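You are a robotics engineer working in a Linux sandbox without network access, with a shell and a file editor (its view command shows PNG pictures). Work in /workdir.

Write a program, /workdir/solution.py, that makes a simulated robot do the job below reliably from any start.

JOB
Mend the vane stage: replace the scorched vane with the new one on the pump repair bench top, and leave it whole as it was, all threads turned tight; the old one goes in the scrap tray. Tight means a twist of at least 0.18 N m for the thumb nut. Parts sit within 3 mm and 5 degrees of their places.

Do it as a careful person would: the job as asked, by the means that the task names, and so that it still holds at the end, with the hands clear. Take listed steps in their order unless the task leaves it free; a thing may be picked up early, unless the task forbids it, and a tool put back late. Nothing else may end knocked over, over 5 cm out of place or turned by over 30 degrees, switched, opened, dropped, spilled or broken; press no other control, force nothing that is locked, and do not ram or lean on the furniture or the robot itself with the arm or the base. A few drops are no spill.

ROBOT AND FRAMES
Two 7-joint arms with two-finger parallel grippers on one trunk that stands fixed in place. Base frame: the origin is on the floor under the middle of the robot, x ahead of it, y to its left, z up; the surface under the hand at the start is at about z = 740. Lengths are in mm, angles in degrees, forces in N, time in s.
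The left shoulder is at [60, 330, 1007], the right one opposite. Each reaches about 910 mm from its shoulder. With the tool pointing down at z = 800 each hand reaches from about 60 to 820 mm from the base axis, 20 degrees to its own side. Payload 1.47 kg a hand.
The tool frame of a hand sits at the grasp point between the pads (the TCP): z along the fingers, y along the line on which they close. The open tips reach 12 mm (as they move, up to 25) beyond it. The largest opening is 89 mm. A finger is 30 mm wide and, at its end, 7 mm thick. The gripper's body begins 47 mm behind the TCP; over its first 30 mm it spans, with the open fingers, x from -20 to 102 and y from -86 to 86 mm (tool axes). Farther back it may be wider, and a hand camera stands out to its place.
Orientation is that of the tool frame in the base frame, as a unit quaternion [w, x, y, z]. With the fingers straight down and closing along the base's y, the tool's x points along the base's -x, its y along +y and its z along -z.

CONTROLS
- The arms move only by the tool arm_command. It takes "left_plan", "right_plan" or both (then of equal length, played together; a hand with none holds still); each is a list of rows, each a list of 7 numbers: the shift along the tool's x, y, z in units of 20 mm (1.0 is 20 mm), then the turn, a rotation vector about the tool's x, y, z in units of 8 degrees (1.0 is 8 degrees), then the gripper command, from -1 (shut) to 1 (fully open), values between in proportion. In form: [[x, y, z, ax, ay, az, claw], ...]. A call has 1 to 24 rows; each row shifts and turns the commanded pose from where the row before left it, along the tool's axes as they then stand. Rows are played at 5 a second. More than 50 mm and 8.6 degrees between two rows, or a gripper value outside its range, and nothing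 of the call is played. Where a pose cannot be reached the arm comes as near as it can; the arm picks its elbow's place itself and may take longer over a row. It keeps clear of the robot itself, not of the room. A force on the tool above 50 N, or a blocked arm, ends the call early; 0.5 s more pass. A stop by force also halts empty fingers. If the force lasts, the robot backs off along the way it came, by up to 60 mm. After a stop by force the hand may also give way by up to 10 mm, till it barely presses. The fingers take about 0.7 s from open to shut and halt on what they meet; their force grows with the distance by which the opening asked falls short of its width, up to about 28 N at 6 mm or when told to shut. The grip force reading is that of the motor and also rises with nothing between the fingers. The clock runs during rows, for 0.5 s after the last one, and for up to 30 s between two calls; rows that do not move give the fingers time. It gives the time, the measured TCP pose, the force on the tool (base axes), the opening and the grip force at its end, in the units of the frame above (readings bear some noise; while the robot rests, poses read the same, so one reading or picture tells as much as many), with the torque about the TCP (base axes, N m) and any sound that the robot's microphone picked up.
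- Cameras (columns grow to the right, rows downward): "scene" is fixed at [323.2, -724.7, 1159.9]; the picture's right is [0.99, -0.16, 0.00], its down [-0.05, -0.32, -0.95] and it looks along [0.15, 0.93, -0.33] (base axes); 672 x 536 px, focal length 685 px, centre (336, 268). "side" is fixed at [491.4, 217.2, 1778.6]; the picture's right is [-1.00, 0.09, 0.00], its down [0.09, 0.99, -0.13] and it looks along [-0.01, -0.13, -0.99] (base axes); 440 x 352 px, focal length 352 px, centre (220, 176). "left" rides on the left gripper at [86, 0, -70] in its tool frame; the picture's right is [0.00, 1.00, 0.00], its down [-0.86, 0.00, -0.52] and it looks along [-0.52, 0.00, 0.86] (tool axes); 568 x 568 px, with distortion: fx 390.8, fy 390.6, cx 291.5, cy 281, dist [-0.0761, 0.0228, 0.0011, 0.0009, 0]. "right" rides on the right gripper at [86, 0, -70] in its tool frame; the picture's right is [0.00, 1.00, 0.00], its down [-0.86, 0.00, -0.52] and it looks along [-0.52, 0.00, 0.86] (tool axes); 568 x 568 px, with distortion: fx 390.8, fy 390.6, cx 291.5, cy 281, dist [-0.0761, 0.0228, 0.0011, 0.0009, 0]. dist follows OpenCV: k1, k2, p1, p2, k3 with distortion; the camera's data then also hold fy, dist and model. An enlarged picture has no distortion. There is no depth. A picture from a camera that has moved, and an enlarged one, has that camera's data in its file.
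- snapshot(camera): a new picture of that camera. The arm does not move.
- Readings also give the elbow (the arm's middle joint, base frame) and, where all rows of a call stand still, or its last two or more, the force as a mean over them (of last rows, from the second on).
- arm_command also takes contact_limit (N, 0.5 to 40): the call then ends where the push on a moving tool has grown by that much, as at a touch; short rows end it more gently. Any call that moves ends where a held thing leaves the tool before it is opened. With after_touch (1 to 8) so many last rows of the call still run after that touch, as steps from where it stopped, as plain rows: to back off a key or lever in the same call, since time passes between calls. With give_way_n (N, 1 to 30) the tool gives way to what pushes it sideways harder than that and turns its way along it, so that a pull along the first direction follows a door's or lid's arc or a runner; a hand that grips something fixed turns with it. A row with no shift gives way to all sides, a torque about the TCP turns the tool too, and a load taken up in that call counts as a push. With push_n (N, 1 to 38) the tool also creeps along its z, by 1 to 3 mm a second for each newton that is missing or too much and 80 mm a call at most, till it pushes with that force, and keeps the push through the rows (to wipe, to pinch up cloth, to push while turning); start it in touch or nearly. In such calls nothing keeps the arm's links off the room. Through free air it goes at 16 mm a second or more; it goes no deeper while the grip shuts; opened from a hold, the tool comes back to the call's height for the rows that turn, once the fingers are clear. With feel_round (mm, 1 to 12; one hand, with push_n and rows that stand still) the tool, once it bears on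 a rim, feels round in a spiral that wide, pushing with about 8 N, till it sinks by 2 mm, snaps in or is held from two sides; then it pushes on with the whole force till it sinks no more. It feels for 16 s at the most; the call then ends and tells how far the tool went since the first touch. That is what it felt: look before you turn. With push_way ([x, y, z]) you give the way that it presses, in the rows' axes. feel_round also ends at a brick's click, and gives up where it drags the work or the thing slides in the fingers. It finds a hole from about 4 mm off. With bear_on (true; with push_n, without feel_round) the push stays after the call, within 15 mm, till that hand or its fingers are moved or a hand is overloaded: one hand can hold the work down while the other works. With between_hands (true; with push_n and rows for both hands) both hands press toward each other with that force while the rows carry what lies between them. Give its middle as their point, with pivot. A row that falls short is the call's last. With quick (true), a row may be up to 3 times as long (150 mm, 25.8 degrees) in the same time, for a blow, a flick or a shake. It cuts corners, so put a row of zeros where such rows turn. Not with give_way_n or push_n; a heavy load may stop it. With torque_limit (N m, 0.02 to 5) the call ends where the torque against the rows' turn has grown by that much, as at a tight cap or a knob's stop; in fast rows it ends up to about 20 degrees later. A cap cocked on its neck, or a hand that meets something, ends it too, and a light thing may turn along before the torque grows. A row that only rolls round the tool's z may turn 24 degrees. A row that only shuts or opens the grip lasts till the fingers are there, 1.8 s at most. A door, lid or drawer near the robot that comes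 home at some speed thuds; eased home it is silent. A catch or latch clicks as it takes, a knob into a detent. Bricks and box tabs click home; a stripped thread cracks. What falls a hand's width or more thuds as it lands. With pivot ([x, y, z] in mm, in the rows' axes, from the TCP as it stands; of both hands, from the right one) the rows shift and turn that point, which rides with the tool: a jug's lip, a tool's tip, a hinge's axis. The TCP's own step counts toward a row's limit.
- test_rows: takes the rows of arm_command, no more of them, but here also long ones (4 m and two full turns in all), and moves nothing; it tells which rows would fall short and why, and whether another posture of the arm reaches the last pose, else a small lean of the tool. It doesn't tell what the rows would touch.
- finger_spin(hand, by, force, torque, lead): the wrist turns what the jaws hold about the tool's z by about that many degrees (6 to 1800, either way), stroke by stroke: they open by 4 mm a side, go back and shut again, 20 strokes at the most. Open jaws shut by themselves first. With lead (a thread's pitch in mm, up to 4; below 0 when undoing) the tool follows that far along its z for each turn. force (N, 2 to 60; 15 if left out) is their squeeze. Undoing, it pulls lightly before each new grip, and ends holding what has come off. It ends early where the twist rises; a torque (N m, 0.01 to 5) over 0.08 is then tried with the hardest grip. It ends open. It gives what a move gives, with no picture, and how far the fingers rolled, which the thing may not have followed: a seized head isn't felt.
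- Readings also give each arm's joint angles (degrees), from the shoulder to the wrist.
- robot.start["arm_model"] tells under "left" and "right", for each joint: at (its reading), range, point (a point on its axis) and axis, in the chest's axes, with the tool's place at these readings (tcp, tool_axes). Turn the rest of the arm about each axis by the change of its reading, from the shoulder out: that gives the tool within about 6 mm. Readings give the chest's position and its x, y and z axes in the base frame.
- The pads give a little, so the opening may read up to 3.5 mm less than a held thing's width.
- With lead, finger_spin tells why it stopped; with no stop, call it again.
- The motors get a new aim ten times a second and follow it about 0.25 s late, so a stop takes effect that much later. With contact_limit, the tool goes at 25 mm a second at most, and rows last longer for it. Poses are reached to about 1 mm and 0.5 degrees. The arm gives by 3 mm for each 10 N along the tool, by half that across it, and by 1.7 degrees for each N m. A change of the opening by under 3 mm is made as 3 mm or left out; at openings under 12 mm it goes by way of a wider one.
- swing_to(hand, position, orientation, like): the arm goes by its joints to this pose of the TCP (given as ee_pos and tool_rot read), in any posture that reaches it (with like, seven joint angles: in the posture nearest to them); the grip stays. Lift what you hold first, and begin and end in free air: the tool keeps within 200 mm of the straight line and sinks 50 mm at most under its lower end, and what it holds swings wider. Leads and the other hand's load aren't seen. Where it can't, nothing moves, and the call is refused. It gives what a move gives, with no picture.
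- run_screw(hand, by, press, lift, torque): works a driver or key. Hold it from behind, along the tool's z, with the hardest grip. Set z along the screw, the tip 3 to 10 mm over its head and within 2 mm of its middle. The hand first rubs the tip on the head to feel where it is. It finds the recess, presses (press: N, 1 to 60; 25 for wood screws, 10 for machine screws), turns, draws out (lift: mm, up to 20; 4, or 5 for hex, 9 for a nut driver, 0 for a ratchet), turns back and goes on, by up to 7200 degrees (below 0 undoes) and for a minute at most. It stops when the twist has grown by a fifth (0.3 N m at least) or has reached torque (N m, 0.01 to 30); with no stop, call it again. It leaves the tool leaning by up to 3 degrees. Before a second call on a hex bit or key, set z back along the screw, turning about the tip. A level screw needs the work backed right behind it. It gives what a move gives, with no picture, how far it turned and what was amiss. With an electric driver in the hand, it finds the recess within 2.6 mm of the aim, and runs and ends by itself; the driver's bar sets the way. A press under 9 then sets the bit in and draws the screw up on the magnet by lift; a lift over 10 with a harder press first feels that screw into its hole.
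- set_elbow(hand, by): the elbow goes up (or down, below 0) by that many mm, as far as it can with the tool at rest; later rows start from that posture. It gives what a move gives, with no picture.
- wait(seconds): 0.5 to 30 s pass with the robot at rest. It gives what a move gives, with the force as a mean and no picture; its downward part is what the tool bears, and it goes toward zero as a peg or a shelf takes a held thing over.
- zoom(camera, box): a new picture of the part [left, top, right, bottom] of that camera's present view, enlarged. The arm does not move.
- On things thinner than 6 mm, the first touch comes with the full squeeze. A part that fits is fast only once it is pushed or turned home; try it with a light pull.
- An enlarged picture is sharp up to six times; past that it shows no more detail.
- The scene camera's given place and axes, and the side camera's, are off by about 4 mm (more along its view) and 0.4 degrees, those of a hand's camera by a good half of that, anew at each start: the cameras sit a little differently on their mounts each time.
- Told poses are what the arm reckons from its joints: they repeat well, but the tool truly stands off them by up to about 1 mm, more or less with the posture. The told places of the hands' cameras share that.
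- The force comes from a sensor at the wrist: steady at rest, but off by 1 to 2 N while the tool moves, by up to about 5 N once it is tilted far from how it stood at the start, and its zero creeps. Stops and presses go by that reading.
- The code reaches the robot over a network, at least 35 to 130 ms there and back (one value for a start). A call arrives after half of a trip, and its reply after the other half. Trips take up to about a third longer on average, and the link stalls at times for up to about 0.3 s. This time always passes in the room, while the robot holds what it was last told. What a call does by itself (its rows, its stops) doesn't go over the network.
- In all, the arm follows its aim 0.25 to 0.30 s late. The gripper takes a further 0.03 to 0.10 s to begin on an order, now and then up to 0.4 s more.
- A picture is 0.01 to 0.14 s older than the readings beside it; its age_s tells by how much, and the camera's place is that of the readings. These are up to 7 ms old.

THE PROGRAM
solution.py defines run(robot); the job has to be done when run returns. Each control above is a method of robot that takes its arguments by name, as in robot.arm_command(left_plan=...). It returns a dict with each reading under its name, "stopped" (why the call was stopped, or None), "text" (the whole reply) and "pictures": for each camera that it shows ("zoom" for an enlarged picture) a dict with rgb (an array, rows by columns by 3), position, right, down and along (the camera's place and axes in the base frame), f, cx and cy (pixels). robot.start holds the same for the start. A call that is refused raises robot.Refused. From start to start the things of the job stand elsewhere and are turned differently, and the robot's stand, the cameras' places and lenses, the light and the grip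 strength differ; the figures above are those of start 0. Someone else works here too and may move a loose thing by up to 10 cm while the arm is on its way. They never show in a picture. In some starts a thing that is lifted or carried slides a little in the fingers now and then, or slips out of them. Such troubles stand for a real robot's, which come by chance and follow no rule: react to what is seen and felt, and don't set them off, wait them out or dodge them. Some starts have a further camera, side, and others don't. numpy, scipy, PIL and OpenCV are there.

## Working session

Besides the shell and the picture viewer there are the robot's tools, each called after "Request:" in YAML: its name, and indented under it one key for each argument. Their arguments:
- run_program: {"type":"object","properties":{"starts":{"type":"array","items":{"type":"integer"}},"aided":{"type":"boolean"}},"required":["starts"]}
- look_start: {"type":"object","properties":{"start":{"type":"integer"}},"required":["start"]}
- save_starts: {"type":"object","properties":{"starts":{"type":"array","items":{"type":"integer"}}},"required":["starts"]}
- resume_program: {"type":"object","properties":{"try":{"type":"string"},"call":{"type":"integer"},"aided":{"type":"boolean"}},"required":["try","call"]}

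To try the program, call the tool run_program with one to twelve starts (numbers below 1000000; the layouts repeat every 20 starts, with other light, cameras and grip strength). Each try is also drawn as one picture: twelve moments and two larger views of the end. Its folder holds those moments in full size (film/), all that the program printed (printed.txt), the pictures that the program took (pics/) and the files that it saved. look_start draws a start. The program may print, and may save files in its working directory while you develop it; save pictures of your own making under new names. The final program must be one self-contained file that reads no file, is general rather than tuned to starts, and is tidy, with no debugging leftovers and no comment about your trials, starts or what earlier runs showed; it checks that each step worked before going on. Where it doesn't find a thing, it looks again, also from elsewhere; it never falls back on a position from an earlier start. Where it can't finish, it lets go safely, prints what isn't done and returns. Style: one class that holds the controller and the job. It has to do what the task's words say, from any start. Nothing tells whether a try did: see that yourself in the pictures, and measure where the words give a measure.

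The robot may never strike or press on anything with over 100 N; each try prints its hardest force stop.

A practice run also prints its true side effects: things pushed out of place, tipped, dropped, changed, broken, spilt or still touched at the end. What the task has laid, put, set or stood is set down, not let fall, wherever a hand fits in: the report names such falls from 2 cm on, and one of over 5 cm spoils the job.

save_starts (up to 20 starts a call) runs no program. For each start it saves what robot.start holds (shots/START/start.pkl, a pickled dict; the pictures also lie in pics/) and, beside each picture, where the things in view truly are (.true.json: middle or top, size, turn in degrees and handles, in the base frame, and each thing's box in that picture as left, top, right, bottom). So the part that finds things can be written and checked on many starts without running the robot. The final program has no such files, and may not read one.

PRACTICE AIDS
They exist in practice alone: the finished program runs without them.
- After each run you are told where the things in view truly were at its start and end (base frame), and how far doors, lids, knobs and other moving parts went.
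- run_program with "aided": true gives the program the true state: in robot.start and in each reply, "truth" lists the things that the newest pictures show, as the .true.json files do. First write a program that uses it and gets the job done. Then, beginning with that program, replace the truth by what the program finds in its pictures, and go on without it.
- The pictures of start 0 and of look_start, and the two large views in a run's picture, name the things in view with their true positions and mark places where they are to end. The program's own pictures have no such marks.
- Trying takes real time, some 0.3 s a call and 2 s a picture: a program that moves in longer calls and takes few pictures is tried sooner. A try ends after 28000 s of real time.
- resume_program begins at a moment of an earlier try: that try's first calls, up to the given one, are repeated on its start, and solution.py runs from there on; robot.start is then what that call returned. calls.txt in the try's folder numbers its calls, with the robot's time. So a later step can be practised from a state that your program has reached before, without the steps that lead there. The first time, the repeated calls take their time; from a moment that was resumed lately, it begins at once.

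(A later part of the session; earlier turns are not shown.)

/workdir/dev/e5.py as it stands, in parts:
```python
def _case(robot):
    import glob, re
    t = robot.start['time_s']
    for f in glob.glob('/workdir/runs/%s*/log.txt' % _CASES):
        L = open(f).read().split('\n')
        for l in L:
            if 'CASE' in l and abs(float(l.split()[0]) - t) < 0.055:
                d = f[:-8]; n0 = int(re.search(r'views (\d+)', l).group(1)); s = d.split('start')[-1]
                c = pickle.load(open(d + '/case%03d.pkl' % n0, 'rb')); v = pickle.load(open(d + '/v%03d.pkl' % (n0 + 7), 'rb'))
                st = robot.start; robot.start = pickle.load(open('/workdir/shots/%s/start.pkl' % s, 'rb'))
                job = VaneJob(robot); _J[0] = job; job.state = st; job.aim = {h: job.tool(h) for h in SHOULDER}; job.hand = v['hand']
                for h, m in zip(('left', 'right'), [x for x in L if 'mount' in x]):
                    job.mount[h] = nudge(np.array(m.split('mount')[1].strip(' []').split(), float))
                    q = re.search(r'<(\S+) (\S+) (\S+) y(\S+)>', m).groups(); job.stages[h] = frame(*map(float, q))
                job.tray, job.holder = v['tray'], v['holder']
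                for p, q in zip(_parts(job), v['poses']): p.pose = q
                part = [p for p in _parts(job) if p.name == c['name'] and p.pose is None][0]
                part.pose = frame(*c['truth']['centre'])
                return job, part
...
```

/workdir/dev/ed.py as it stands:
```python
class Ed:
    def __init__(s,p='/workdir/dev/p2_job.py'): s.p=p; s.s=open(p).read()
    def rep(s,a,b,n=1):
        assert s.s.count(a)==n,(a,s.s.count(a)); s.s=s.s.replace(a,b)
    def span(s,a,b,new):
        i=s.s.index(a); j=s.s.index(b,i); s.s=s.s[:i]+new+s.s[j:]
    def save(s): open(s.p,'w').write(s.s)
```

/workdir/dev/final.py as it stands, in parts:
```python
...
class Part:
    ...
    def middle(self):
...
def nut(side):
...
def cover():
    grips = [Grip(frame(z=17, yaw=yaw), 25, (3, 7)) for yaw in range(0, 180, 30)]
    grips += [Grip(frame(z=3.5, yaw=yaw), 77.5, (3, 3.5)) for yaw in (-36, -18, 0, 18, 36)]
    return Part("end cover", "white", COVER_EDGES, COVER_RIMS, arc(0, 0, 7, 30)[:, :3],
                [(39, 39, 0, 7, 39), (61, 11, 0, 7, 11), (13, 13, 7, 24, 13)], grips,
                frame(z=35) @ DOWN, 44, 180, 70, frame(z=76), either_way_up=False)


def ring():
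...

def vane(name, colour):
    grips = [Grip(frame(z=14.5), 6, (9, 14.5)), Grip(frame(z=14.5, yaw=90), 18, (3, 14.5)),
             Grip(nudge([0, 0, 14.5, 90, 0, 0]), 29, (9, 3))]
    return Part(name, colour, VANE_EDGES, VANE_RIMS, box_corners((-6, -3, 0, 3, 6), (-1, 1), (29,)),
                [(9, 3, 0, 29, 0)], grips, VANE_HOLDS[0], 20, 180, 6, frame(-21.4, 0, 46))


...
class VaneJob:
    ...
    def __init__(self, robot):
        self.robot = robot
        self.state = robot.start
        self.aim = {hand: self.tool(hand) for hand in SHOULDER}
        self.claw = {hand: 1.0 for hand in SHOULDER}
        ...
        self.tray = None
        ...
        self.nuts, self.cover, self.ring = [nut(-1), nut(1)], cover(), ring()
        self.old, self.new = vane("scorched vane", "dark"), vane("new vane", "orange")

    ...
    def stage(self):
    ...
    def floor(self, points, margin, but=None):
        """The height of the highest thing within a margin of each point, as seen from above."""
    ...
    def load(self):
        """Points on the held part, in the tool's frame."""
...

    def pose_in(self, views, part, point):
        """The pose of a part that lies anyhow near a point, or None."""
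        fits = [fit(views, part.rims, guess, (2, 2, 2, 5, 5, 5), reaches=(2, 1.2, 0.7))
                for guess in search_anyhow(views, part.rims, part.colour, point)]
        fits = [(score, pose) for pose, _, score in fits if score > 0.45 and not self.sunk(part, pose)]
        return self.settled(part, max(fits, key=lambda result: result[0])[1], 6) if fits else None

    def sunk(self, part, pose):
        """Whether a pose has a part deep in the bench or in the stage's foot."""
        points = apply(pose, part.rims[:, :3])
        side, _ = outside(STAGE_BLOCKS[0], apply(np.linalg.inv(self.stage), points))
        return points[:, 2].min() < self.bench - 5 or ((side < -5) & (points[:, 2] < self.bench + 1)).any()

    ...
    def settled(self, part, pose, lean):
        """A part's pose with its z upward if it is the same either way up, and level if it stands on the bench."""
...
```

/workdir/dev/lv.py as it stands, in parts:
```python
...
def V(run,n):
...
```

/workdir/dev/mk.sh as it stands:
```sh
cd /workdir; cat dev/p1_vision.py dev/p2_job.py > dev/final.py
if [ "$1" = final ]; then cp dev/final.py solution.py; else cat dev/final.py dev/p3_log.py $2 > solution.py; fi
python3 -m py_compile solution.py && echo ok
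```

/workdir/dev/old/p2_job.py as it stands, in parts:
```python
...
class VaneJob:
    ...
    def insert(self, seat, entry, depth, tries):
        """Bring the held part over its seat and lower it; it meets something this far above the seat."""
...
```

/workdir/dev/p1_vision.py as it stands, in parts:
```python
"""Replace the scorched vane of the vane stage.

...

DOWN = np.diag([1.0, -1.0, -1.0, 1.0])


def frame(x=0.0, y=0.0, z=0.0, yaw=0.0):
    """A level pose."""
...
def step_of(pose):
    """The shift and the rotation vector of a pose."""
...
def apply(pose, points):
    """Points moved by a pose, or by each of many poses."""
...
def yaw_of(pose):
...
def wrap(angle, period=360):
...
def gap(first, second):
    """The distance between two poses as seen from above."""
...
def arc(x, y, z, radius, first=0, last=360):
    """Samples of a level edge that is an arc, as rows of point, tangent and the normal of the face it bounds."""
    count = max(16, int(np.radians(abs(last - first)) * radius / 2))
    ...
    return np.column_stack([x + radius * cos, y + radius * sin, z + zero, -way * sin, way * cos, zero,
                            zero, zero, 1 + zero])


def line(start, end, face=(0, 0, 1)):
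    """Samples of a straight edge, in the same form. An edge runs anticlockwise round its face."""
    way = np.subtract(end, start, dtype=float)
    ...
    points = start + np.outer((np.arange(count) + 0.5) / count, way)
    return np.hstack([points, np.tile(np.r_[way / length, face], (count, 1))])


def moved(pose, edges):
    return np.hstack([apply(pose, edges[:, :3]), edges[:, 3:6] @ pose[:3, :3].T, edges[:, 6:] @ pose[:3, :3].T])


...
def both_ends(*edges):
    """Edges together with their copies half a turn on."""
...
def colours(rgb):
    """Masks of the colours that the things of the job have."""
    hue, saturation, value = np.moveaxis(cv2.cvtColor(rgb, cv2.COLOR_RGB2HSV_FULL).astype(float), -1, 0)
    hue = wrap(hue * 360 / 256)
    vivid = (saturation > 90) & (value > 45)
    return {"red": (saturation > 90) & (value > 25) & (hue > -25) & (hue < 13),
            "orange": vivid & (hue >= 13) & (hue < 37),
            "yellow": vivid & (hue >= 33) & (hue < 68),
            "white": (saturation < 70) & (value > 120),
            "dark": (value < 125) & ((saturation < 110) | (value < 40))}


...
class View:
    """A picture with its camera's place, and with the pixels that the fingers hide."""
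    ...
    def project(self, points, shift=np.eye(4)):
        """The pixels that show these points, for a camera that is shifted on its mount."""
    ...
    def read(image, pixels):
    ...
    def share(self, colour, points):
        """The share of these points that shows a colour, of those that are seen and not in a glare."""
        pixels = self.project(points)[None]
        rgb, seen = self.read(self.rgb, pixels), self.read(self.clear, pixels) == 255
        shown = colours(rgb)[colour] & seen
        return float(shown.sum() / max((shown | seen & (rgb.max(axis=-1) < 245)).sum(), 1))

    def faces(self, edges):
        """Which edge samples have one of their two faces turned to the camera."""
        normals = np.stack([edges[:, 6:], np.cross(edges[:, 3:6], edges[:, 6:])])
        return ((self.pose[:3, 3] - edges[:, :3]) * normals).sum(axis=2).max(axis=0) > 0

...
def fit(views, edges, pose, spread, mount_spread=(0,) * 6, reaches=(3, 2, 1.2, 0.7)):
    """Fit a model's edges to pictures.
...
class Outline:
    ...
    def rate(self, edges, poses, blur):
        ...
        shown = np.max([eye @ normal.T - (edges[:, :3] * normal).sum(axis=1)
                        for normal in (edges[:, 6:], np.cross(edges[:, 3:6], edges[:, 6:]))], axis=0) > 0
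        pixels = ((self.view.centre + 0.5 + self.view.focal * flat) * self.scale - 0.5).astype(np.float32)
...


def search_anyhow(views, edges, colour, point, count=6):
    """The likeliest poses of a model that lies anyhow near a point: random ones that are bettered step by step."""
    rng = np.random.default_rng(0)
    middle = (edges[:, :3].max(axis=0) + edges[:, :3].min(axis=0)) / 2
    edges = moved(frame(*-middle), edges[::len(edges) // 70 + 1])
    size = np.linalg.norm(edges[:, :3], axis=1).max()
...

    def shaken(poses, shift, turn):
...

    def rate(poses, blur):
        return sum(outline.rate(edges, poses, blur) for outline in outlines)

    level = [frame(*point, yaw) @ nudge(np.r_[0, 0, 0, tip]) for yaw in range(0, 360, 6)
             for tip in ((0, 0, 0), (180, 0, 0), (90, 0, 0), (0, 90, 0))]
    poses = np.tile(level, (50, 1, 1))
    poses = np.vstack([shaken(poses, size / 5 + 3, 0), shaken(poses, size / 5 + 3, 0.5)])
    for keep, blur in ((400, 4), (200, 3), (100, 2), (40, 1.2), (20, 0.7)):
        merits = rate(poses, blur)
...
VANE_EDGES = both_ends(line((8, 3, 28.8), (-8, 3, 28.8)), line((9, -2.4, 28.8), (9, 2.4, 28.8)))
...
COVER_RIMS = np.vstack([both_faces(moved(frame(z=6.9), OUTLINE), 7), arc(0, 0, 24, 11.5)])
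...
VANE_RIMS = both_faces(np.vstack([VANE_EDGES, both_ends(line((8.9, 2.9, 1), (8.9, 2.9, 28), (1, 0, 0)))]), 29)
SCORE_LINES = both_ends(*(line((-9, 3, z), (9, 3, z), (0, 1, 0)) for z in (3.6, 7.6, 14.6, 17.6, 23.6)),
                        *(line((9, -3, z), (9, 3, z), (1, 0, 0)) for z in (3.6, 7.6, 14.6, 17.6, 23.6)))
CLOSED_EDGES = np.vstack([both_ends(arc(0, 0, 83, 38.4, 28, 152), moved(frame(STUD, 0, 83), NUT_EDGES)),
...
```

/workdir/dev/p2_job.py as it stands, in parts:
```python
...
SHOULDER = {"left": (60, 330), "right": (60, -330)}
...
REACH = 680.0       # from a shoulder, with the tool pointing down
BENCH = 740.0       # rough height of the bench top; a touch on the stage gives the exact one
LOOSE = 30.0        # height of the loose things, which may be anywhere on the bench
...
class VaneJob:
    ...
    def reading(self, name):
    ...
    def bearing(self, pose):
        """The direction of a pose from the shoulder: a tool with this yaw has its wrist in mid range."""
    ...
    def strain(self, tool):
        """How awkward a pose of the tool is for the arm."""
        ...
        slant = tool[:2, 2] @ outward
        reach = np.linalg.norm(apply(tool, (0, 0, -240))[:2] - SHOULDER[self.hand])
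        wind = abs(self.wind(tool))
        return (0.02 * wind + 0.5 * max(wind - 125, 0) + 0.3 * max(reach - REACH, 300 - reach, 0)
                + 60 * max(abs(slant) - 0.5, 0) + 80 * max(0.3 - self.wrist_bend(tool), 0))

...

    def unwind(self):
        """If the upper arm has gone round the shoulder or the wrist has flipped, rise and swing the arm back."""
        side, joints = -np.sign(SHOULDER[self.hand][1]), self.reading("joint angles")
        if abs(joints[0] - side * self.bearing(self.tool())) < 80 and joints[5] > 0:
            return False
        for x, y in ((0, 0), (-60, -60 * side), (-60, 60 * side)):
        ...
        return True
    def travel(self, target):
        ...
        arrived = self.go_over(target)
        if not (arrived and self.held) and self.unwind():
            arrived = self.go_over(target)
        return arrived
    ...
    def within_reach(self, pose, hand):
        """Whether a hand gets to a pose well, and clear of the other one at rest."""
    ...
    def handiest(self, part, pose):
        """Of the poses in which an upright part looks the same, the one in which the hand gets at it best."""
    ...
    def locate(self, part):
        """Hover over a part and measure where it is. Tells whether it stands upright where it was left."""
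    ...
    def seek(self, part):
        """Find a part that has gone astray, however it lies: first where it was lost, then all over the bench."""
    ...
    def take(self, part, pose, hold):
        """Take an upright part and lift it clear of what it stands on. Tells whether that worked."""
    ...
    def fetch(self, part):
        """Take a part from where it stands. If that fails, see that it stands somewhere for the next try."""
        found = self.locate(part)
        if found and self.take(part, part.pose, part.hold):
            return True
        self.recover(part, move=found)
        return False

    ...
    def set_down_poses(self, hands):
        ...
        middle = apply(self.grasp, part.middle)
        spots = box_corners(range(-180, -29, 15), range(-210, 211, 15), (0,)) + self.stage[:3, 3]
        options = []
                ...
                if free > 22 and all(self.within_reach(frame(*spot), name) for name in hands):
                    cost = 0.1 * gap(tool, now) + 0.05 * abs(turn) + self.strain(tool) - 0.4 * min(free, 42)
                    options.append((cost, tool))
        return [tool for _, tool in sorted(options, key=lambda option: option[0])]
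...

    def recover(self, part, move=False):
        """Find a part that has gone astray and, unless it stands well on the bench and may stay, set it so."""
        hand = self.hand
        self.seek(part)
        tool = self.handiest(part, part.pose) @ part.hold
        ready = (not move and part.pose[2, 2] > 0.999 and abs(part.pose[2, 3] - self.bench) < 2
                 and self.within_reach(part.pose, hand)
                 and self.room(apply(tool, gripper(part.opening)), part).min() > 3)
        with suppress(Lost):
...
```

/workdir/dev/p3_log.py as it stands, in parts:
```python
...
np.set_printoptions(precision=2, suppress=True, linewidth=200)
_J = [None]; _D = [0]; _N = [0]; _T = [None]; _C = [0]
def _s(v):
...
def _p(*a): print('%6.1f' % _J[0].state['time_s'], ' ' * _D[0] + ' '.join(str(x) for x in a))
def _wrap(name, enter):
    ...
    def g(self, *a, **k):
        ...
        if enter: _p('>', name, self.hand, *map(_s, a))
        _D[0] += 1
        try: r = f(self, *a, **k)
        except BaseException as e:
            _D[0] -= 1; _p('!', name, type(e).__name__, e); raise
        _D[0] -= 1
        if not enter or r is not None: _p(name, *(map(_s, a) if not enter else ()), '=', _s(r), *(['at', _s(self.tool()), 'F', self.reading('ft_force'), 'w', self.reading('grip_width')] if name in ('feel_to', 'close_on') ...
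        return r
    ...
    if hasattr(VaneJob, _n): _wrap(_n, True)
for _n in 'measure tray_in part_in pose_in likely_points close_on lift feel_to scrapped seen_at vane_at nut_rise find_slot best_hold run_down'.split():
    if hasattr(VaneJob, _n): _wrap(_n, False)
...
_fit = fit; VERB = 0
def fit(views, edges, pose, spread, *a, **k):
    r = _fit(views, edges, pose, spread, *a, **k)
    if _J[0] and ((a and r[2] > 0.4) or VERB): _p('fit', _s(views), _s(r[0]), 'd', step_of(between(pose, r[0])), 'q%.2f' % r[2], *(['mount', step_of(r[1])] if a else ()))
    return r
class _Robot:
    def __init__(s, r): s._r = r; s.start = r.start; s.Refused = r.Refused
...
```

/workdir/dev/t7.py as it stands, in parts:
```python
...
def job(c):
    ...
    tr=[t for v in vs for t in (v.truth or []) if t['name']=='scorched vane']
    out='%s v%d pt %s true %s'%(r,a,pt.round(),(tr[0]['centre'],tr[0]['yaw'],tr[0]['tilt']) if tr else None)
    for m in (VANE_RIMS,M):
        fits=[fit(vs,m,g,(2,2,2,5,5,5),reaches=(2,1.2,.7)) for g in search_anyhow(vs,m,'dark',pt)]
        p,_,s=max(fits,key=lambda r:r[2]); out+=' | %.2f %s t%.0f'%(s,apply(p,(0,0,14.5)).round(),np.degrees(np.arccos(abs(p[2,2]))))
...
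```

```bash
cd /workdir; cp dev/p1_vision.py dev/old/p1_before_lines.py; python3 - <<'E'
import sys; sys.path.insert(0,'dev')
from ed import Ed
e=Ed('dev/p1_vision.py')
e.rep('''    """Samples of a level edge that is an arc, as rows of point, tangent and the normal of the face it bounds."""''',
'''    """Samples of a level edge that is an arc, as rows of point, tangent and the normals of its two faces."""''')
e.rep('''                            zero, zero, 1 + zero])''','''                            zero, zero, 1 + zero, way * cos, way * sin, zero])''')
e.rep('''def line(start, end, face=(0, 0, 1)):
    """Samples of a straight edge, in the same form. An edge runs anticlockwise round its face."""''','''def line(start, end, face=(0, 0, 1), drawn=False):
    """Samples of a straight edge, in the same form. It runs anticlockwise round its face, or is drawn on it."""''')
e.rep('''    return np.hstack([points, np.tile(np.r_[way / length, face], (count, 1))])''','''    other = face if drawn else np.cross(way / length, face)
    return np.hstack([points, np.tile(np.r_[way / length, face, other], (count, 1))])''')
e.rep('''    return np.hstack([apply(pose, edges[:, :3]), edges[:, 3:6] @ pose[:3, :3].T, edges[:, 6:] @ pose[:3, :3].T])''',
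'''    return np.hstack([apply(pose, edges[:, :3]), *(edges[:, i:i + 3] @ pose[:3, :3].T for i in (3, 6, 9))])''')
e.rep('''        normals = np.stack([edges[:, 6:], np.cross(edges[:, 3:6], edges[:, 6:])])
''','''        normals = np.stack([edges[:, 6:9], edges[:, 9:]])
''')
e.rep('''for normal in (edges[:, 6:], np.cross(edges[:, 3:6], edges[:, 6:]))], axis=0) > 0''','''for normal in (edges[:, 6:9], edges[:, 9:])], axis=0) > 0''')
e.rep('''SCORE_LINES = both_ends(*(line((-9, 3, z), (9, 3, z), (0, 1, 0)) for z in (3.6, 7.6, 14.6, 17.6, 23.6)),
                        *(line((9, -3, z), (9, 3, z), (1, 0, 0)) for z in (3.6, 7.6, 14.6, 17.6, 23.6)))''',
'''SCORE_LINES = both_ends(*(line((x, y, z), (9, 3, z), face, drawn=True) for z in (3.6, 7.6, 14.6, 17.6, 23.6)
                          for x, y, face in ((-9, 3, (0, 1, 0)), (9, -3, (1, 0, 0)))))''')
s=open('dev/p1_vision.py').read()
e.save()
e=Ed('dev/p1_vision.py')
e.rep('''def search_anyhow(views, edges, colour, point, count=6):
    """The likeliest poses of a model that lies anyhow near a point: random ones that are bettered step by step."""''',
'''def search_anyhow(views, edges, colour, point, floors, count=6):
    """The likeliest poses of a model that lies anyhow near a point: random ones that are bettered step by step.

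    The floors are the heights on which it is likely to rest, and it lies no lower than the lowest of them.
    """''')
e.rep('''edges[::len(edges) // 70 + 1])''','''edges[::len(edges) // 80 + 1])''')
e.rep('''    def rate(poses, blur):
        return sum(outline.rate(edges, poses, blur) for outline in outlines)
''','''    def lowest(poses):
        return poses[:, 2, 3] + (poses[:, 2, :3] @ edges[:, :3].T).min(axis=1)

    def resting(poses, floor):
        poses[:, 2, 3] += floor - lowest(poses)
        return poses

    def rate(poses, blur):
        sunk = (min(floors) - 2 - lowest(poses)).clip(0)
        return sum(outline.rate(edges, poses, blur) for outline in outlines) - 0.3 * sunk
''')
e.rep('''    poses = np.tile(level, (50, 1, 1))
    poses = np.vstack([shaken(poses, size / 5 + 3, 0), shaken(poses, size / 5 + 3, 0.5)])
''','''    poses, spread = np.tile(level, (36, 1, 1)), size / 5 + 3
    poses = np.vstack([shaken(poses, spread, 0), shaken(poses, spread, 0.5),
                       *(resting(shaken(poses, spread, 0), floor) for floor in floors)])
''')
e.save()
s=open('dev/t7.py').read()
s=s.replace("search_anyhow(vs,m,'dark',pt)","search_anyhow(vs,m,'dark',pt,[740.] if pt[2]<770 else [740.,786.])")
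s=s.replace("'%s v%d pt %s true %s'%(r,a,pt.round(),(tr[0]['centre'],tr[0]['yaw'],tr[0]['tilt']) if tr else None)","'%s v%d d%.0f true %s'%(r[4:],a,np.linalg.norm(pt-tr[0]['centre']),tr[0]['centre'])")
open('dev/t7.py','w').write(s)
E
sh dev/mk.sh; OMP_NUM_THREADS=1 python3 dev/t7.py
```

```text
okmultiprocessing.pool.RemoteTraceback: 
"""
Traceback (most recent call last):
  File "/workdir/dev/t7.py", line 18, in job
    fits=[fit(vs,m,g,(2,2,2,5,5,5),reaches=(2,1.2,.7)) for g in search_anyhow(vs,m,'dark',pt,[740.] if pt[2]<770 else [740.,786.])]
                                                                ~~~~~~~~~~~~~^^^^^^^^^^^^^^^^^^^^^^^^^^^^^^^^^^^^^^^^^^^^^^^^^^^^^
  File "/workdir/dev/final.py", line 341, in search_anyhow
    merits = rate(poses, blur)
  File "/workdir/dev/final.py", line 333, in rate
    return sum(outline.rate(edges, poses, blur) for outline in outlines) - 0.3 * sunk
           ~~~^^^^^^^^^^^^^^^^^^^^^^^^^^^^^^^^^^^^^^^^^^^^^^^^^^^^^^^^^^
  File "/workdir/dev/final.py", line 333, in <genexpr>
    return sum(outline.rate(edges, poses, blur) for outline in outlines) - 0.3 * sunk
               ~~~~~~~~~~~~^^^^^^^^^^^^^^^^^^^^
  File "/workdir/dev/final.py", line 300, in rate
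    layers = cv2.remap(cv2.GaussianBlur(self.layers, (0, 0), blur), pixels, None, cv2.INTER_LINEAR,
cv2.error: OpenCV(4.12.0) /io/opencv/modules/imgproc/src/imgwarp.cpp:1713: error: (-215:Assertion failed) dst.cols < SHRT_MAX && dst.rows < SHRT_MAX && src.cols < SHRT_MAX && src.rows < SHRT_MAX in function 'remap'

"""

The above exception was the direct cause of the following exception:

Traceback (most recent call last):
  File "/workdir/dev/t7.py", line 22, in <module>
    for o in Pool(2).map(job,cases): print(o)
             ~~~~~~~~~~~^^^^^^^^^^^
cv2.error: OpenCV(4.12.0) /io/opencv/modules/imgproc/src/imgwarp.cpp:1713: error: (-215:Assertion failed) dst.cols < SHRT_MAX && dst.rows < SHRT_MAX && src.cols < SHRT_MAX && src.rows < SHRT_MAX in function 'remap'
```

```bash
cd /workdir; sed -i 's/np.tile(level, (36, 1, 1))/np.tile(level, (32, 1, 1))/' dev/p1_vision.py; sh dev/mk.sh; time OMP_NUM_THREADS=1 python3 dev/t7.py
```

```text
ok
start6 v5 d5 true [588.0, -16.0, 743.0] | 0.81 [588. -17. 743.] t88 | 0.38 [601.  -9. 757.] t10
start6 v13 d6 true [588.0, -16.0, 743.0] | 0.88 [588. -17. 743.] t89 | 0.91 [588. -17. 743.] t90
start6 v21 d6 true [597.0, -26.0, 743.0] | 0.93 [597. -26. 743.] t89 | 0.92 [597. -26. 742.] t90
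start6 v29 d7 true [597.0, -26.0, 743.0] | 0.94 [597. -26. 743.] t89 | 0.95 [597. -26. 743.] t89
start9 v5 d6 true [561.0, -141.0, 789.0] | 0.91 [ 560. -141.  789.] t90 | 0.93 [ 560. -141.  789.] t89
start9 v13 d3 true [561.0, -141.0, 789.0] | 0.90 [ 560. -141.  789.] t90 | 0.93 [ 560. -141.  789.] t89
start9 v21 d7 true [561.0, -141.0, 789.0] | 0.93 [ 560. -141.  789.] t90 | 0.95 [ 560. -141.  789.] t90
start9 v29 d5 true [561.0, -141.0, 789.0] | 0.87 [ 560. -141.  789.] t89 | 0.90 [ 560. -141.  789.] t90
start21 v43 d14 true [516.0, 177.0, 749.0] | 0.86 [516. 177. 749.] t90 | 0.91 [516. 177. 750.] t89
start29 v35 d5 true [557.0, 86.0, 749.0] | 0.83 [557.  87. 748.] t89 | 0.91 [557.  87. 748.] t90
start29 v48 d6 true [561.0, 118.0, 743.0] | 0.81 [561. 118. 743.] t90 | 0.87 [561. 118. 743.] t90
start29 v52 d57 true [561.0, 118.0, 743.0] | 0.42 [559. 123. 756.] t15 | 0.83 [561. 118. 743.] t90
start29 v56 d59 true [561.0, 118.0, 743.0] | 0.41 [571. 118. 756.] t32 | 0.52 [561. 118. 747.] t68
start29 v64 d530 true [561.0, 118.0, 743.0] | 0.34 [ 303. -357.  747.] t85 | 0.30 [ 303. -348.  747.] t89
start29 v72 d3 true [561.0, 118.0, 743.0] | 0.49 [559. 115. 746.] t89 | 0.86 [562. 119. 743.] t90
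start29 v76 d59 true [561.0, 118.0, 743.0] | 0.28 [555. 120. 752.] t86 | 0.50 [553. 123. 753.] t27
start29 v80 d268 true [561.0, 118.0, 743.0] | 0.32 [301.  57. 749.] t90 | 0.27 [296.  80. 756.] t9
start29 v88 d17 true [561.0, 118.0, 743.0] | 0.47 [559. 115. 746.] t89 | 0.88 [562. 119. 743.] t89
start29 v101 d3 true [575.0, 109.0, 743.0] | 0.80 [575. 109. 743.] t90 | 0.88 [575. 109. 743.] t90
start37 v44 d10 true [592.0, 147.0, 743.0] | 0.86 [593. 146. 743.] t89 | 0.90 [593. 146. 743.] t90
start37 v48 d196 true [592.0, 147.0, 743.0] | 0.45 [447.  43. 799.] t2 | 0.42 [454.  51. 800.] t2
start37 v57 d9 true [592.0, 147.0, 743.0] | 0.86 [593. 146. 743.] t89 | 0.90 [593. 146. 744.] t88
start37 v66 d9 true [592.0, 147.0, 743.0] | 0.53 [594. 143. 758.] t4 | 0.90 [593. 146. 744.] t87
start37 v75 d9 true [592.0, 147.0, 743.0] | 0.89 [593. 146. 744.] t90 | 0.91 [593. 146. 743.] t90
real	0m34.268s
user	1m1.114s
sys	0m5.372s
```

```bash
cd /workdir; python3 - <<'E'
import sys; sys.path.insert(0,'dev')
from ed import Ed
e=Ed('dev/p1_vision.py')
e.rep('def search_anyhow(views, edges, colour, point, floors, count=6):','def search_anyhow(views, edges, colour, point, floors, rng, count=6):')
e.rep('''    rng = np.random.default_rng(0)
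''','')
e.rep('''    hue = wrap(hue * 360 / 256)
    vivid = (saturation > 90) & (value > 45)
    return {"red": (saturation > 90) & (value > 25) & (hue > -25) & (hue < 13),
            "orange": vivid & (hue >= 13) & (hue < 37),''','''    hue = wrap(hue * 360 / 256)
    vivid, glare = (saturation > 90) & (value > 45), value >= GLARE
    return {"red": (saturation > 90) & (value > 25) & (hue > -25) & (hue < 13),
            "orange": vivid & (hue >= 13) & (hue < np.where(glare, 55, 37)),''')
e.rep('''DOWN = np.diag([1.0, -1.0, -1.0, 1.0])
''','''DOWN = np.diag([1.0, -1.0, -1.0, 1.0])
GLARE = 245     # the brightness from which a picture's colours are washed out
''')
e.rep('''        """The share of these points that shows a colour, of those that are seen and not in a glare."""
        pixels = self.project(points)[None]
        rgb, seen = self.read(self.rgb, pixels), self.read(self.clear, pixels) == 255
        shown = colours(rgb)[colour] & seen
        return float(shown.sum() / max((shown | seen & (rgb.max(axis=-1) < 245)).sum(), 1))''',
'''        """The share of the points in view that shows a colour. A glare counts for most of any colour but dark."""
        pixels = self.project(points)[None]
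        rgb, seen = self.read(self.rgb, pixels), self.read(self.clear, pixels) == 255
        shown = np.maximum(colours(rgb)[colour], 0.7 * (rgb.max(axis=-1) >= GLARE) * (colour != "dark"))
        return float((shown * seen).sum() / max(seen.sum(), 1))''')
e.save()
e=Ed('dev/p2_job.py')
e.span('''    def pose_in(self, views, part, point):''','''    def sunk(self''','''    def pose_in(self, views, part, point):
        """The pose of a part that lies anyhow near a point, or None."""
        floors = {self.bench, float(self.floor(point, 0, part))}
        best, best_score, rng = None, 0.6 if part is self.old else 0.48, np.random.default_rng(0)
        for _ in range(3):
            for guess in search_anyhow(views, part.rims, part.colour, point, floors, rng) if best_score < 0.7 else ():
                pose, _, score = fit(views, part.rims, guess, (2, 2, 2, 5, 5, 5), reaches=(2, 1.2, 0.7))
                if score > best_score and not self.sunk(part, pose):
                    best, best_score = self.settled(part, pose, min(6, 120 / part.size)), score
        return best

''')
e.rep('''def vane(name, colour):''','''def vane(name, colour, rims):''')
e.rep('''    return Part(name, colour, VANE_EDGES, VANE_RIMS, box_corners''','''    return Part(name, colour, VANE_EDGES, rims, box_corners''')
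e.rep('''        self.old, self.new = vane("scorched vane", "dark"), vane("new vane", "orange")''','''        self.old = vane("scorched vane", "dark", np.vstack([VANE_RIMS, SCORE_LINES]))
        self.new = vane("new vane", "orange", VANE_RIMS)''')
e.save()
E
cat dev/ed.py; grep -n "def sunk" -B3 dev/p2_job.py; sh dev/mk.sh
cat > dev/t7.py <<'E'
import sys; sys.path.insert(0,'/workdir/dev')
from lv import *
import final
import glob,re,time
cases=[]
for r in sorted(glob.glob('/workdir/runs/0*')):
    try: L=open(r+'/log.txt').read()
    except Exception: continue
    if r.split('/')[-1][:3] < sys.argv[1]: continue
    seen=[]
    for a,name,pt in re.findall(r'pose_in \(v(\d+),v\d+,v\d+,v\d+\) ([a-z ]+) \[(.*?)\] = ',L):
        pt=np.array(pt.split(),float)
        if sum(n==name and np.linalg.norm(pt-q)<12 for n,q in seen)<1: cases.append((r.split('/')[-1],int(a),name,pt))
        seen.append((name,pt))
class J(VaneJob):
    def __init__(s,v):
        s.hand='left'; s.stages={'left':v.stage}; s.tray=v.tray; s.holder=v.holder; s.astray=None
        s.nuts,s.cover,s.ring=[nut(-1),nut(1)],cover(),ring(); s.old=vane('scorched vane','dark',np.vstack([VANE_RIMS,SCORE_LINES])); s.new=vane('new vane','orange',VANE_RIMS)
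        s.parts=(*s.nuts,s.cover,s.ring,s.old,s.new)
        for p,q in zip(s.parts,v.poses): p.pose=q
S=[0]; _f=final.fit
def f2(*a,**k):
    r=_f(*a,**k); S[0]=max(S[0],r[2]); return r
final.fit=f2
def job(c):
    r,a,name,pt=c
    try: vs=[V(r,n) for n in range(a,a+4)]; j=J(vs[0])
    except Exception as e: return None
    part=[p for p in j.parts if p.name==name]; part=([p for p in part if p.pose is None] or part)[0]; j.astray=part
    tr=[t for v in vs for t in (v.truth or []) if t['name']==name.replace('new ','')]
    S[0]=0; p=j.pose_in(vs,part,pt)
    c=pt if p is None else apply(p,(0,0,{'end cover':12}.get(name,part.middle[2])))
    d=min([np.linalg.norm(c-t['centre']) for t in tr] or [999])
    return (name,p is not None,round(d,1),round(S[0],2),r,a)
from multiprocessing import Pool
R=[o for o in Pool(2).map(job,cases) if o]
for name in sorted({o[0] for o in R}):
    print(name,'right:',sorted(o[3] for o in R if o[0]==name and o[1] and o[2]<3))
    print('   none far:',sorted(o[3] for o in R if o[0]==name and not o[1] and o[2]>25))
    for o in R:
        if o[0]==name and (o[1] and o[2]>=3 or not o[1] and o[2]<=25): print('   ',o)
E
time OMP_NUM_THREADS=1 python3 dev/t7.py 020
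```

```text
class Ed:
    def __init__(s,p='/workdir/dev/p2_job.py'): s.p=p; s.s=open(p).read()
    def rep(s,a,b,n=1):
        assert s.s.count(a)==n,(a,s.s.count(a)); s.s=s.s.replace(a,b)
    def span(s,a,b,new):
        i=s.s.index(a); j=s.s.index(b,i); s.s=s.s[:i]+new+s.s[j:]
    def save(s): open(s.p,'w').write(s.s)
636-                    best, best_score = self.settled(part, pose, min(6, 120 / part.size)), score
637-        return best
638-
639:    def sunk(self, part, pose):
ok
end cover right: [0.72, 0.77, 0.78, 0.78, 0.79, 0.79, 0.8, 0.81, 0.83, 0.83, 0.86]
   none far: [0.17, 0.19, 0.19, 0.2, 0.21, 0.22, 0.24, 0.24, 0.25, 0.28, 0.28, 0.31, 0.31]
    ('end cover', False, np.float64(4.2), 0.37, '023_start6', 5)
    ('end cover', True, 999, 0.85, '040_start20', 34)
    ('end cover', True, 999, 0.78, '040_start33', 72)
new vane right: [0.85, 0.96, 0.97, 0.97]
   none far: []
    ('new vane', True, 999, 0.87, '032_start0', 48)
    ('new vane', True, 999, 0.97, '040_start27', 64)
scorched vane right: [0.81, 0.83, 0.87, 0.88, 0.91, 0.91, 0.91, 0.91, 0.91, 0.94, 0.94, 0.95]
   none far: [0.3, 0.34, 0.43, 0.48]
    ('scorched vane', False, np.float64(4.8), 0.4, '027_start6', 5)
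stator ring right: [0.64, 0.66, 0.69, 0.71, 0.72, 0.75, 0.76, 0.76, 0.78, 0.78, 0.79, 0.81, 0.82, 0.82, 0.82, 0.83, 0.83, 0.84]
   none far: []
    ('stator ring', True, 999, 0.81, '040_start33', 47)
thumb nut right: [0.68, 0.69, 0.88, 0.93, 0.93, 0.93, 0.93, 0.95, 0.95, 0.96, 0.96, 0.98, 0.98, 0.99]
   none far: []
real	1m31.130s
user	2m42.003s
sys	0m12.705s
```

```bash
cd /workdir; python3 - <<'E'
import sys; sys.path.insert(0,'dev')
from ed import Ed
e=Ed('dev/p1_vision.py')
e.rep('''            "dark": (value < 125) & ((saturation < 110) | (value < 40))}''','''            "dark": (value < 125) & ((saturation < 110) | (value < 40)),
            "drab": (saturation < 110) | (value < 40)}''')
e.save()
e=Ed('dev/p2_job.py')
e.rep('''        best, best_score, rng = None, 0.6 if part is self.old else 0.48, np.random.default_rng(0)
''','''        colour, best_score = ("drab", 0.6) if part is self.old else (part.colour, 0.48)
        best, rng = None, np.random.default_rng(0)
''')
e.rep('search_anyhow(views, part.rims, part.colour, point, floors, rng)','search_anyhow(views, part.rims, colour, point, floors, rng)')
e.save()
E
sh dev/mk.sh; sed -i "s/        if sum(n==name/        if (len(sys.argv)<3 or sys.argv[2] in name) and sum(n==name/" dev/t7.py; OMP_NUM_THREADS=1 python3 dev/t7.py 020 scorched; python3 dev/lv.py 023_start6 5 6 7 8
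```

```text
ok
scorched vane right: [0.81, 0.82, 0.86, 0.86, 0.88, 0.89, 0.9, 0.91, 0.91, 0.92, 0.93, 0.94, 0.95]
   none far: [0.29, 0.3, 0.43, 0.5]
```

View /workdir/v.png

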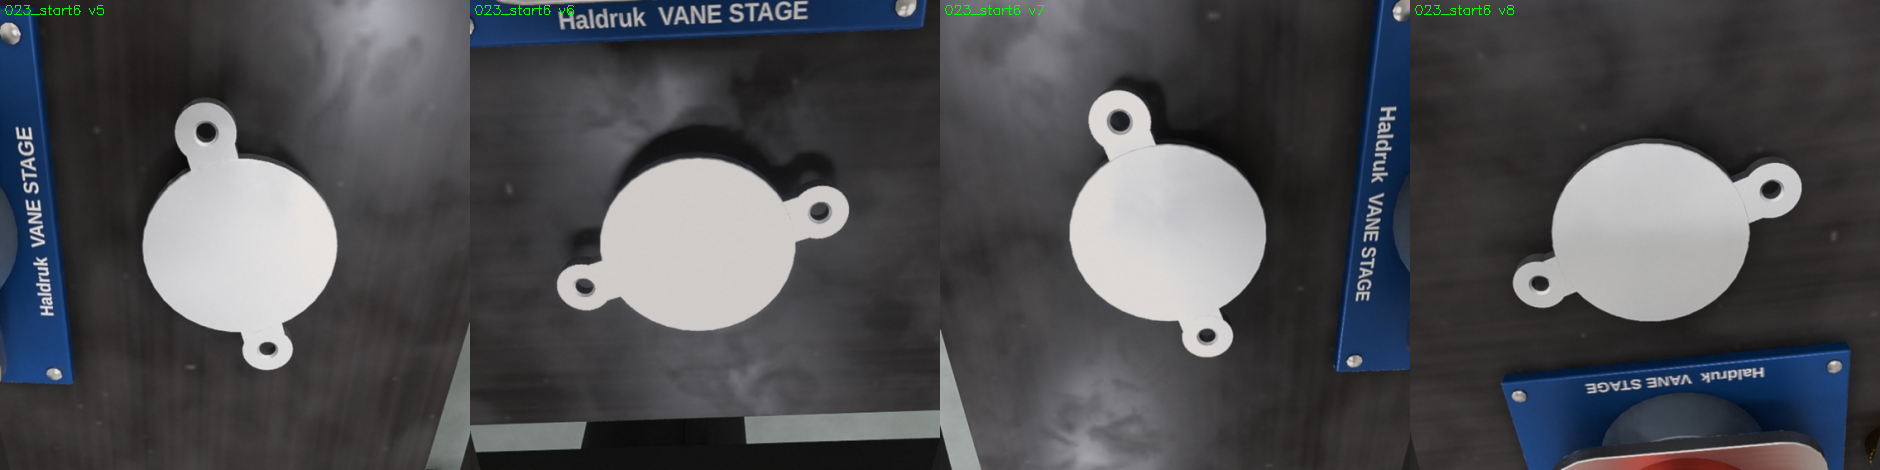

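```bash
cd /workdir; grep -E "pose_in" runs/023_start6/log.txt | head -3; cat > /tmp/t.py <<'E'
import sys; sys.path.insert(0,'/workdir/dev')
from lv import *
vs=[V('023_start6',n) for n in range(5,9)]
t=[t for v in vs for t in v.truth if t['name']=='end cover'][0]; print(t['centre'],t['yaw'],t['tilt'], vs[0].stage[:3,3])
p0=frame(*t['centre'][:2],764,t['yaw'])@DOWN
p,_,s=fit(vs,COVER_RIMS,p0,(2,2,2,5,5,5),reaches=(4,2,1.2,.7)); print(step_of(p),s)
rng=np.random.default_rng(0)
for k in range(4):
  for g in search_anyhow(vs,COVER_RIMS,'white',np.array(t['centre'])+(2,2,2),[740.],rng)[:2]:
    p,_,s=fit(vs,COVER_RIMS,g,(2,2,2,5,5,5),reaches=(2,1.2,.7)); print(k,p[:3,3],p[:3,2],round(yaw_of(p)),s)
E
python3 /tmp/t.py
```

```text
 381.8   pose_in (v5,v6,v7,v8) end cover [361.  -54.  754.2] = None
 402.5   pose_in (v9,v10,v11,v12) end cover [ 628.  -159.   834.2] = None
 422.5   pose_in (v13,v14,v15,v16) end cover [ 235.  -252.   746.2] = None
[359.0, -51.0, 752.0] -73.0 180 [545.  -99.5 740.2]
[ 358.62  -49.82  762.12  144.79 -106.34   -0.49] 0.36478711162255467
0 [358.62 -49.83 762.11] [-0.01 -0.   -1.  ] -73 0.3629032258064516
0 [358.62 -49.81 762.11] [-0.01 -0.   -1.  ] 107 0.36059907834101385
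1 [358.62 -49.81 762.1 ] [-0.01 -0.   -1.  ] 107 0.3624856156501726
1 [358.62 -49.81 762.11] [-0.01 -0.   -1.  ] 107 0.3617511520737327
2 [358.62 -49.82 762.12] [-0.01 -0.   -1.  ] -73 0.3640552995391705
2 [358.62 -49.82 762.11] [-0.01 -0.   -1.  ] -73 0.3613348676639816
3 [358.63 -49.82 762.12] [-0.01 -0.   -1.  ] -73 0.3629032258064516
3 [358.62 -49.82 762.11] [-0.01 -0.   -1.  ] 107 0.3624856156501726
```

```bash
cd /workdir; python3 - <<'E'
s=open('/workdir/dev/p3_log.py').read()
s=s.replace("class _Robot:","""_share = View.share
def _share2(self, colour, points):
    r = _share(self, colour, points)
    if _J[0] and len(points) > 300: _p('share', _s(self), colour, '%.2f' % r)
    return r
View.share = _share2
class _Robot:""")
open('/workdir/dev/p3_log.py','w').write(s)
E
cat > /tmp/t.py <<'E'
import sys; sys.path.insert(0,'/workdir/dev')
from lv import *
import glob,re,os
from multiprocessing import Pool
def job(r):
    out=[]
    for f in sorted(glob.glob(r+'/v*.pkl')):
        n=int(f[-7:-4]); d=pickle.load(open(f,'rb'))
        if not d.get('truth') or d.get('held') or any(d['dist']) or 'poses' not in d: continue
        v=None
        for t in d['truth']:
            if t['name'] not in ('scorched vane','vane','thumb nut','end cover','stator ring') or t['tilt']>2: continue
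            part={'scorched vane':vane('','dark',None),'vane':vane('','orange',None),'thumb nut':nut(1),'end cover':cover(),'stator ring':ring()}[t['name']]
            h={'end cover':12}.get(t['name'],part.middle[2])
            p=frame(*t['centre'][:2],t['centre'][2]-h,t['yaw'])
            off=np.linalg.norm((d['tool'][:3,3]-apply(p,(0,0,14)))[:2])
            if off>(70 if 'vane' in t['name'] else 8) or d['tool'][2,3]-p[2,3]>120: continue
            v=v or V(r.split('/')[-1],n)
            px=v.project(apply(p,(0,0,25)))
            if abs(px-v.rgb.shape[0]/2).max()>v.rgb.shape[0]/4: continue
            q,_,s=fit([v],part.edges,p,(1,1,.3,0,0,1 if part.period==180 else 0),reaches=(2,1.2,.7))
            if t['name']=='stator ring' and any(u['name']=='end cover' and np.linalg.norm(np.subtract(u['centre'],t['centre']))<40 for u in d['truth']): continue
            rgb=np.median(v.read(v.rgb,v.project(apply(q,part.face))[None])[0],axis=0)
            out.append((t['name'],round(v.share(part.colour,apply(q,part.face)),2),round(s,2),r.split('/')[-1],n,rgb.astype(int).tolist()))
    return out
R=sum(Pool(2).map(job,[r for r in sorted(glob.glob('/workdir/runs/0*')) if r.split('/')[-1][:3] in('032','039','040')]),[])
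for name in sorted({o[0] for o in R}):
    L=[o for o in R if o[0]==name]; print(name,len(L))
    for o in sorted(L,key=lambda o:o[1])[:3]: print('  share',o[1:])
    for o in sorted(L,key=lambda o:o[2])[:4]: print('  score',o[1:])
    if name=='scorched vane': print(sorted(max(o[5]) for o in L))
E
OMP_NUM_THREADS=1 python3 /tmp/t.py
```

```text
end cover 352
  share (0.71, 0.67, '040_start34', 5, [141, 136, 124])
  share (0.8, 0.62, '032_start2', 5, [153, 148, 136])
  share (0.82, 0.62, '040_start37', 5, [156, 153, 150])
  score (1.0, 0.2, '039_start13', 6, [204, 199, 193])
  score (1.0, 0.25, '039_start17', 7, [235, 228, 217])
  score (1.0, 0.26, '032_start6', 8, [180, 179, 180])
  score (0.97, 0.26, '039_start17', 8, [230, 222, 206])
scorched vane 109
  share (1.0, 0.88, '032_start1', 22, [67, 61, 58])
  share (1.0, 0.95, '032_start1', 25, [60, 55, 51])
  share (1.0, 0.83, '032_start1', 26, [72, 66, 63])
  score (1.0, 0.31, '039_start13', 35, [49, 41, 37])
  score (1.0, 0.48, '040_start29', 25, [71, 66, 61])
  score (1.0, 0.5, '039_start15', 24, [56, 47, 40])
  score (1.0, 0.52, '039_start5', 33, [74, 63, 57])
[43, 44, 45, 46, 47, 48, 48, 49, 49, 49, 50, 51, 52, 52, 52, 53, 53, 54, 54, 54, 55, 55, 56, 56, 56, 57, 57, 57, 57, 57, 57, 58, 58, 58, 58, 58, 59, 59, 59, 59, 60, 60, 60, 60, 60, 60, 60, 61, 61, 61, 61, 62, 62, 62, 62, 62, 63, 63, 63, 63, 63, 64, 64, 64, 65, 65, 65, 65, 65, 67, 67, 68, 68, 69, 69, 69, 69, 69, 70, 70, 70, 71, 71, 71, 71, 71, 72, 72, 72, 72, 72, 73, 73, 73, 74, 74, 74, 77, 79, 80, 80, 82, 83, 83, 83, 84, 86, 86, 94]
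stator ring 109
  share (0.78, 0.94, '040_start21', 34, [226, 102, 86])
  share (0.79, 0.96, '039_start19', 44, [212, 84, 69])
  share (0.79, 0.95, '040_start21', 55, [236, 98, 82])
  score (1.0, 0.79, '032_start6', 37, [140, 43, 35])
  score (1.0, 0.81, '039_start7', 21, [135, 44, 38])
  score (1.0, 0.81, '039_start7', 36, [155, 49, 43])
  score (1.0, 0.82, '032_start6', 22, [159, 51, 42])
thumb nut 238
  share (0.22, 1.0, '039_start19', 53, [229, 228, 150])
  share (0.36, 1.0, '032_start6', 44, [240, 216, 122])
  share (0.42, 1.0, '039_start19', 50, [220, 189, 90])
  score (0.78, 0.21, '039_start19', 4, [153, 124, 56])
  score (0.74, 0.29, '039_start19', 10, [158, 127, 56])
  score (0.95, 0.34, '032_start14', 4, [171, 134, 56])
  score (0.76, 0.45, '032_start3', 10, [159, 121, 48])
vane 290
  share (0.0, 0.14, '032_start0', 63, [119, 94, 39])
  share (0.0, 0.12, '032_start0', 64, [106, 83, 33])
  share (0.0, 0.12, '032_start0', 65, [118, 95, 38])
  score (0.63, 0.0, '032_start14', 39, [254, 254, 247])
  score (0.0, 0.0, '039_start11', 39, [163, 157, 150])
  score (0.0, 0.0, '039_start18', 49, [177, 174, 165])
  score (0.0, 0.0, '040_start21', 82, [168, 169, 164])
```

```bash
cd /workdir; python3 - <<'E'
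import sys; sys.path.insert(0,'dev')
from ed import Ed
e=Ed('dev/p3_log.py')
e.span("_share = View.share","class _Robot:","""_share = View.share
def _share2(self, colour, points):
    r = _share(self, colour, points)
    if _Q[2]: _Q[1] = r; _Q[2] = 0
    return r
View.share = _share2
""")
e.rep("    r = _fit(views, edges, pose, spread, *a, **k)\n","    r = _fit(views, edges, pose, spread, *a, **k)\n    if r[2] > _Q[0]: _Q[0] = r[2]; _Q[2] = 1\n")
e.rep("_J = [None];","_Q = [0, 0, 0]; _J = [None];")
e.rep("        _D[0] += 1\n","        _D[0] += 1\n        q = name in ('vane_at', 'nut_rise', 'seen_at', 'part_in', 'pose_in', 'slot_in')\n        if q: _Q[:] = 0, -1, 0\n")
e.rep("'=', _s(r), *(","'=', _s(r), 'q%.2f s%.2f' % tuple(_Q[:2]) if q else '', *(")
e.rep("'measure tray_in","'slot_in measure tray_in")
e.save()
e=Ed('dev/p1_vision.py')
e.rep('''    vivid, glare = (saturation > 90) & (value > 45), value >= GLARE
    return {"red": (saturation > 90) & (value > 25) & (hue > -25) & (hue < 13),
            "orange": vivid & (hue >= 13) & (hue < np.where(glare, 55, 37)),
            "yellow": vivid & (hue >= 33) & (hue < 68),''','''    vivid = (saturation > np.where(value > 190, 60, 90)) & (value > 25)
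    return {"red": vivid & (hue > -25) & (hue < 13),
            "orange": vivid & (value > 45) & (hue >= 13) & (hue < np.where(value >= GLARE, 55, 37)),
            "yellow": vivid & (value > 45) & (hue >= 33) & (hue < 68),''')
e.rep('''"drab": (saturation < 110) | (value < 40)}''','''"drab": (value < 215) & ((saturation < 110) | (value < 40))}''')
e.save()

e=Ed()
e.rep('''    def recover(self, part, move=False):
        """Find a part that has gone astray and, unless it stands well on the bench and may stay, set it so."""
        hand = self.hand
        self.seek(part)
        tool = self.handiest(part, part.pose) @ part.hold
        ready = (not move and part.pose[2, 2] > 0.999 and abs(part.pose[2, 3] - self.bench) < 2
                 and self.within_reach(part.pose, hand)
''','''    def recover(self, part):
        """Find a part that could not be seen or taken. Unless it stands well in a new place, set it down anew."""
        hand, before, lost = self.hand, part.pose, part.lost
        self.seek(part)
        tool = self.handiest(part, part.pose) @ part.hold
        ready = ((lost or gap(before, part.pose) > 10) and part.pose[2, 2] > 0.999
                 and abs(part.pose[2, 3] - self.bench) < 2 and self.within_reach(part.pose, hand)
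''')
e.rep('''        found = self.locate(part)
        if found and self.take(part, part.pose, part.hold):
            return True
        self.recover(part, move=found)
''','''        if self.locate(part) and self.take(part, part.pose, part.hold):
            return True
        self.recover(part)
''')
e.rep('''    def unwind(self):
        """If the upper arm has gone round the shoulder or the wrist has flipped, rise and swing the arm back."""
        side, joints = -np.sign(SHOULDER[self.hand][1]), self.reading("joint angles")
        if abs(joints[0] - side * self.bearing(self.tool())) < 80 and joints[5] > 0:
''','''    def unwind(self, slack=80):
        """If the upper arm has gone round the shoulder or the wrist has flipped, rise and swing the arm back."""
        side, joints = -np.sign(SHOULDER[self.hand][1]), self.reading("joint angles")
        if abs(joints[0] - side * self.bearing(self.tool())) < slack and joints[5] > 0:
''')
e.rep('''        if not (arrived and self.held) and self.unwind():
''','''        if not (arrived and self.held) and self.unwind(80 if arrived else 25):
''')
e.rep('''        reach = np.linalg.norm(apply(tool, (0, 0, -240))[:2] - SHOULDER[self.hand])
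        wind = abs(self.wind(tool))
        return (0.02 * wind + 0.5 * max(wind - 125, 0) + 0.3 * max(reach - REACH, 300 - reach, 0)
''','''        wrist, wind = apply(tool, (0, 0, -240)), abs(self.wind(tool))
        reach = np.linalg.norm(wrist[:2] - SHOULDER[self.hand])
        return (0.02 * wind + 0.5 * max(wind - 125, 0) + 0.3 * max(reach - REACH, 300 - reach, TRUNK - wrist[0], 0)
''')
e.rep('''BENCH = 740.0 ''','''TRUNK = 250.0       # the wrist needs this much room ahead of the robot's middle
BENCH = 740.0 ''')
e.rep('''range(-180, -29, 15), range(-210, 211, 15)''','''range(-180, 31, 15), range(-210, 211, 15)''')
e.rep('''                    cost = 0.1 * gap(tool, now) + 0.05 * abs(turn) + self.strain(tool) - 0.4 * min(free, 42)
                    options.append((cost, tool))''','''                    cost = 0.1 * gap(tool, now) + 0.05 * abs(turn) + self.strain(tool) - 0.4 * min(free, 42)
                    options.append((cost + 0.25 * max(TRUNK + 90 - spot[0], 0), tool))''')
e.save()
E
sed -n '/def blocks/,/def room/p' dev/p2_job.py; python3 - <<'E'
import json,glob
for k in range(20):
    T={}
    for f in glob.glob(f'/workdir/shots/{k}/pics/*.true.json')+glob.glob(f'/workdir/shots/{k}/*.true.json'):
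        d=json.load(open(f))
        for t in (d if isinstance(d,list) else d.get('things',d.get('truth',[]))): T.setdefault(t['name'],t)
    if k==0: print(T.keys(), T['vane stage leaflet'])
    s=T['end cover']['centre']; r=lambda n:[round(T[n]['centre'][i]-s[i]) for i in (0,1)]
    print(k,'tray',r('scrap tray'),T['scrap tray']['yaw'],'leaf',r('vane stage leaflet'),T['vane stage leaflet']['yaw'],[(n,r(n)) for n in T if 'bin' in n and 'centre' in T[n]])
E
```

```text
    def blocks(self, but=None):
        """The known things but for one part, as poses with their blocks."""
        blocks = [(self.stage, block) for block in STAGE_BLOCKS]
        blocks += [(self.stage @ frame(side * STUD), STUD_BLOCK) for side in (-1, 1)]
        blocks += [(self.tray, TRAY_BLOCK)] + [(self.holder, block) for block in HOLDER_BLOCKS]
        parts = [part for part in (*self.nuts, self.cover, self.ring, self.new, self.old) if part.pose is not None]
        blocks += [(part.pose, block) for part in parts if part is not but for block in part.blocks]
        foot = max([self.stage[0, 3] + LEAFLET] + [apply(part.pose, part.middle)[0] + 40 for part in parts
                                                   if part is self.astray])
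        blocks += [(frame(foot + back + 200, 0, self.bench), (200, 700, 0, top, 0)) for back, top in LEAFLET_STEPS]
        return [(pose, block) for pose, block in blocks if pose is not None]

    def room(self, points, but=None):
dict_keys(['vane', 'stator ring', 'end cover', 'thumb nut', 'scrap', 'vane stage leaflet', 'scrap tray']) {'name': 'vane stage leaflet', 'centre': [719.0, 28.0, 873.0], 'size': [420.0, 193.0, 265.0], 'yaw': -77.0, 'tilt': 0, 'foot_top_z': [740.0, 1005.0], 'box': [61, 69, 188, 244]}
0 tray [101, 309] -123.0 leaf [273, -22] -77.0 []Traceback (most recent call last):
  File "<stdin>", line 9, in <module>
  File "<stdin>", line 8, in <lambda>
KeyError: 'vane stage leaflet'
```

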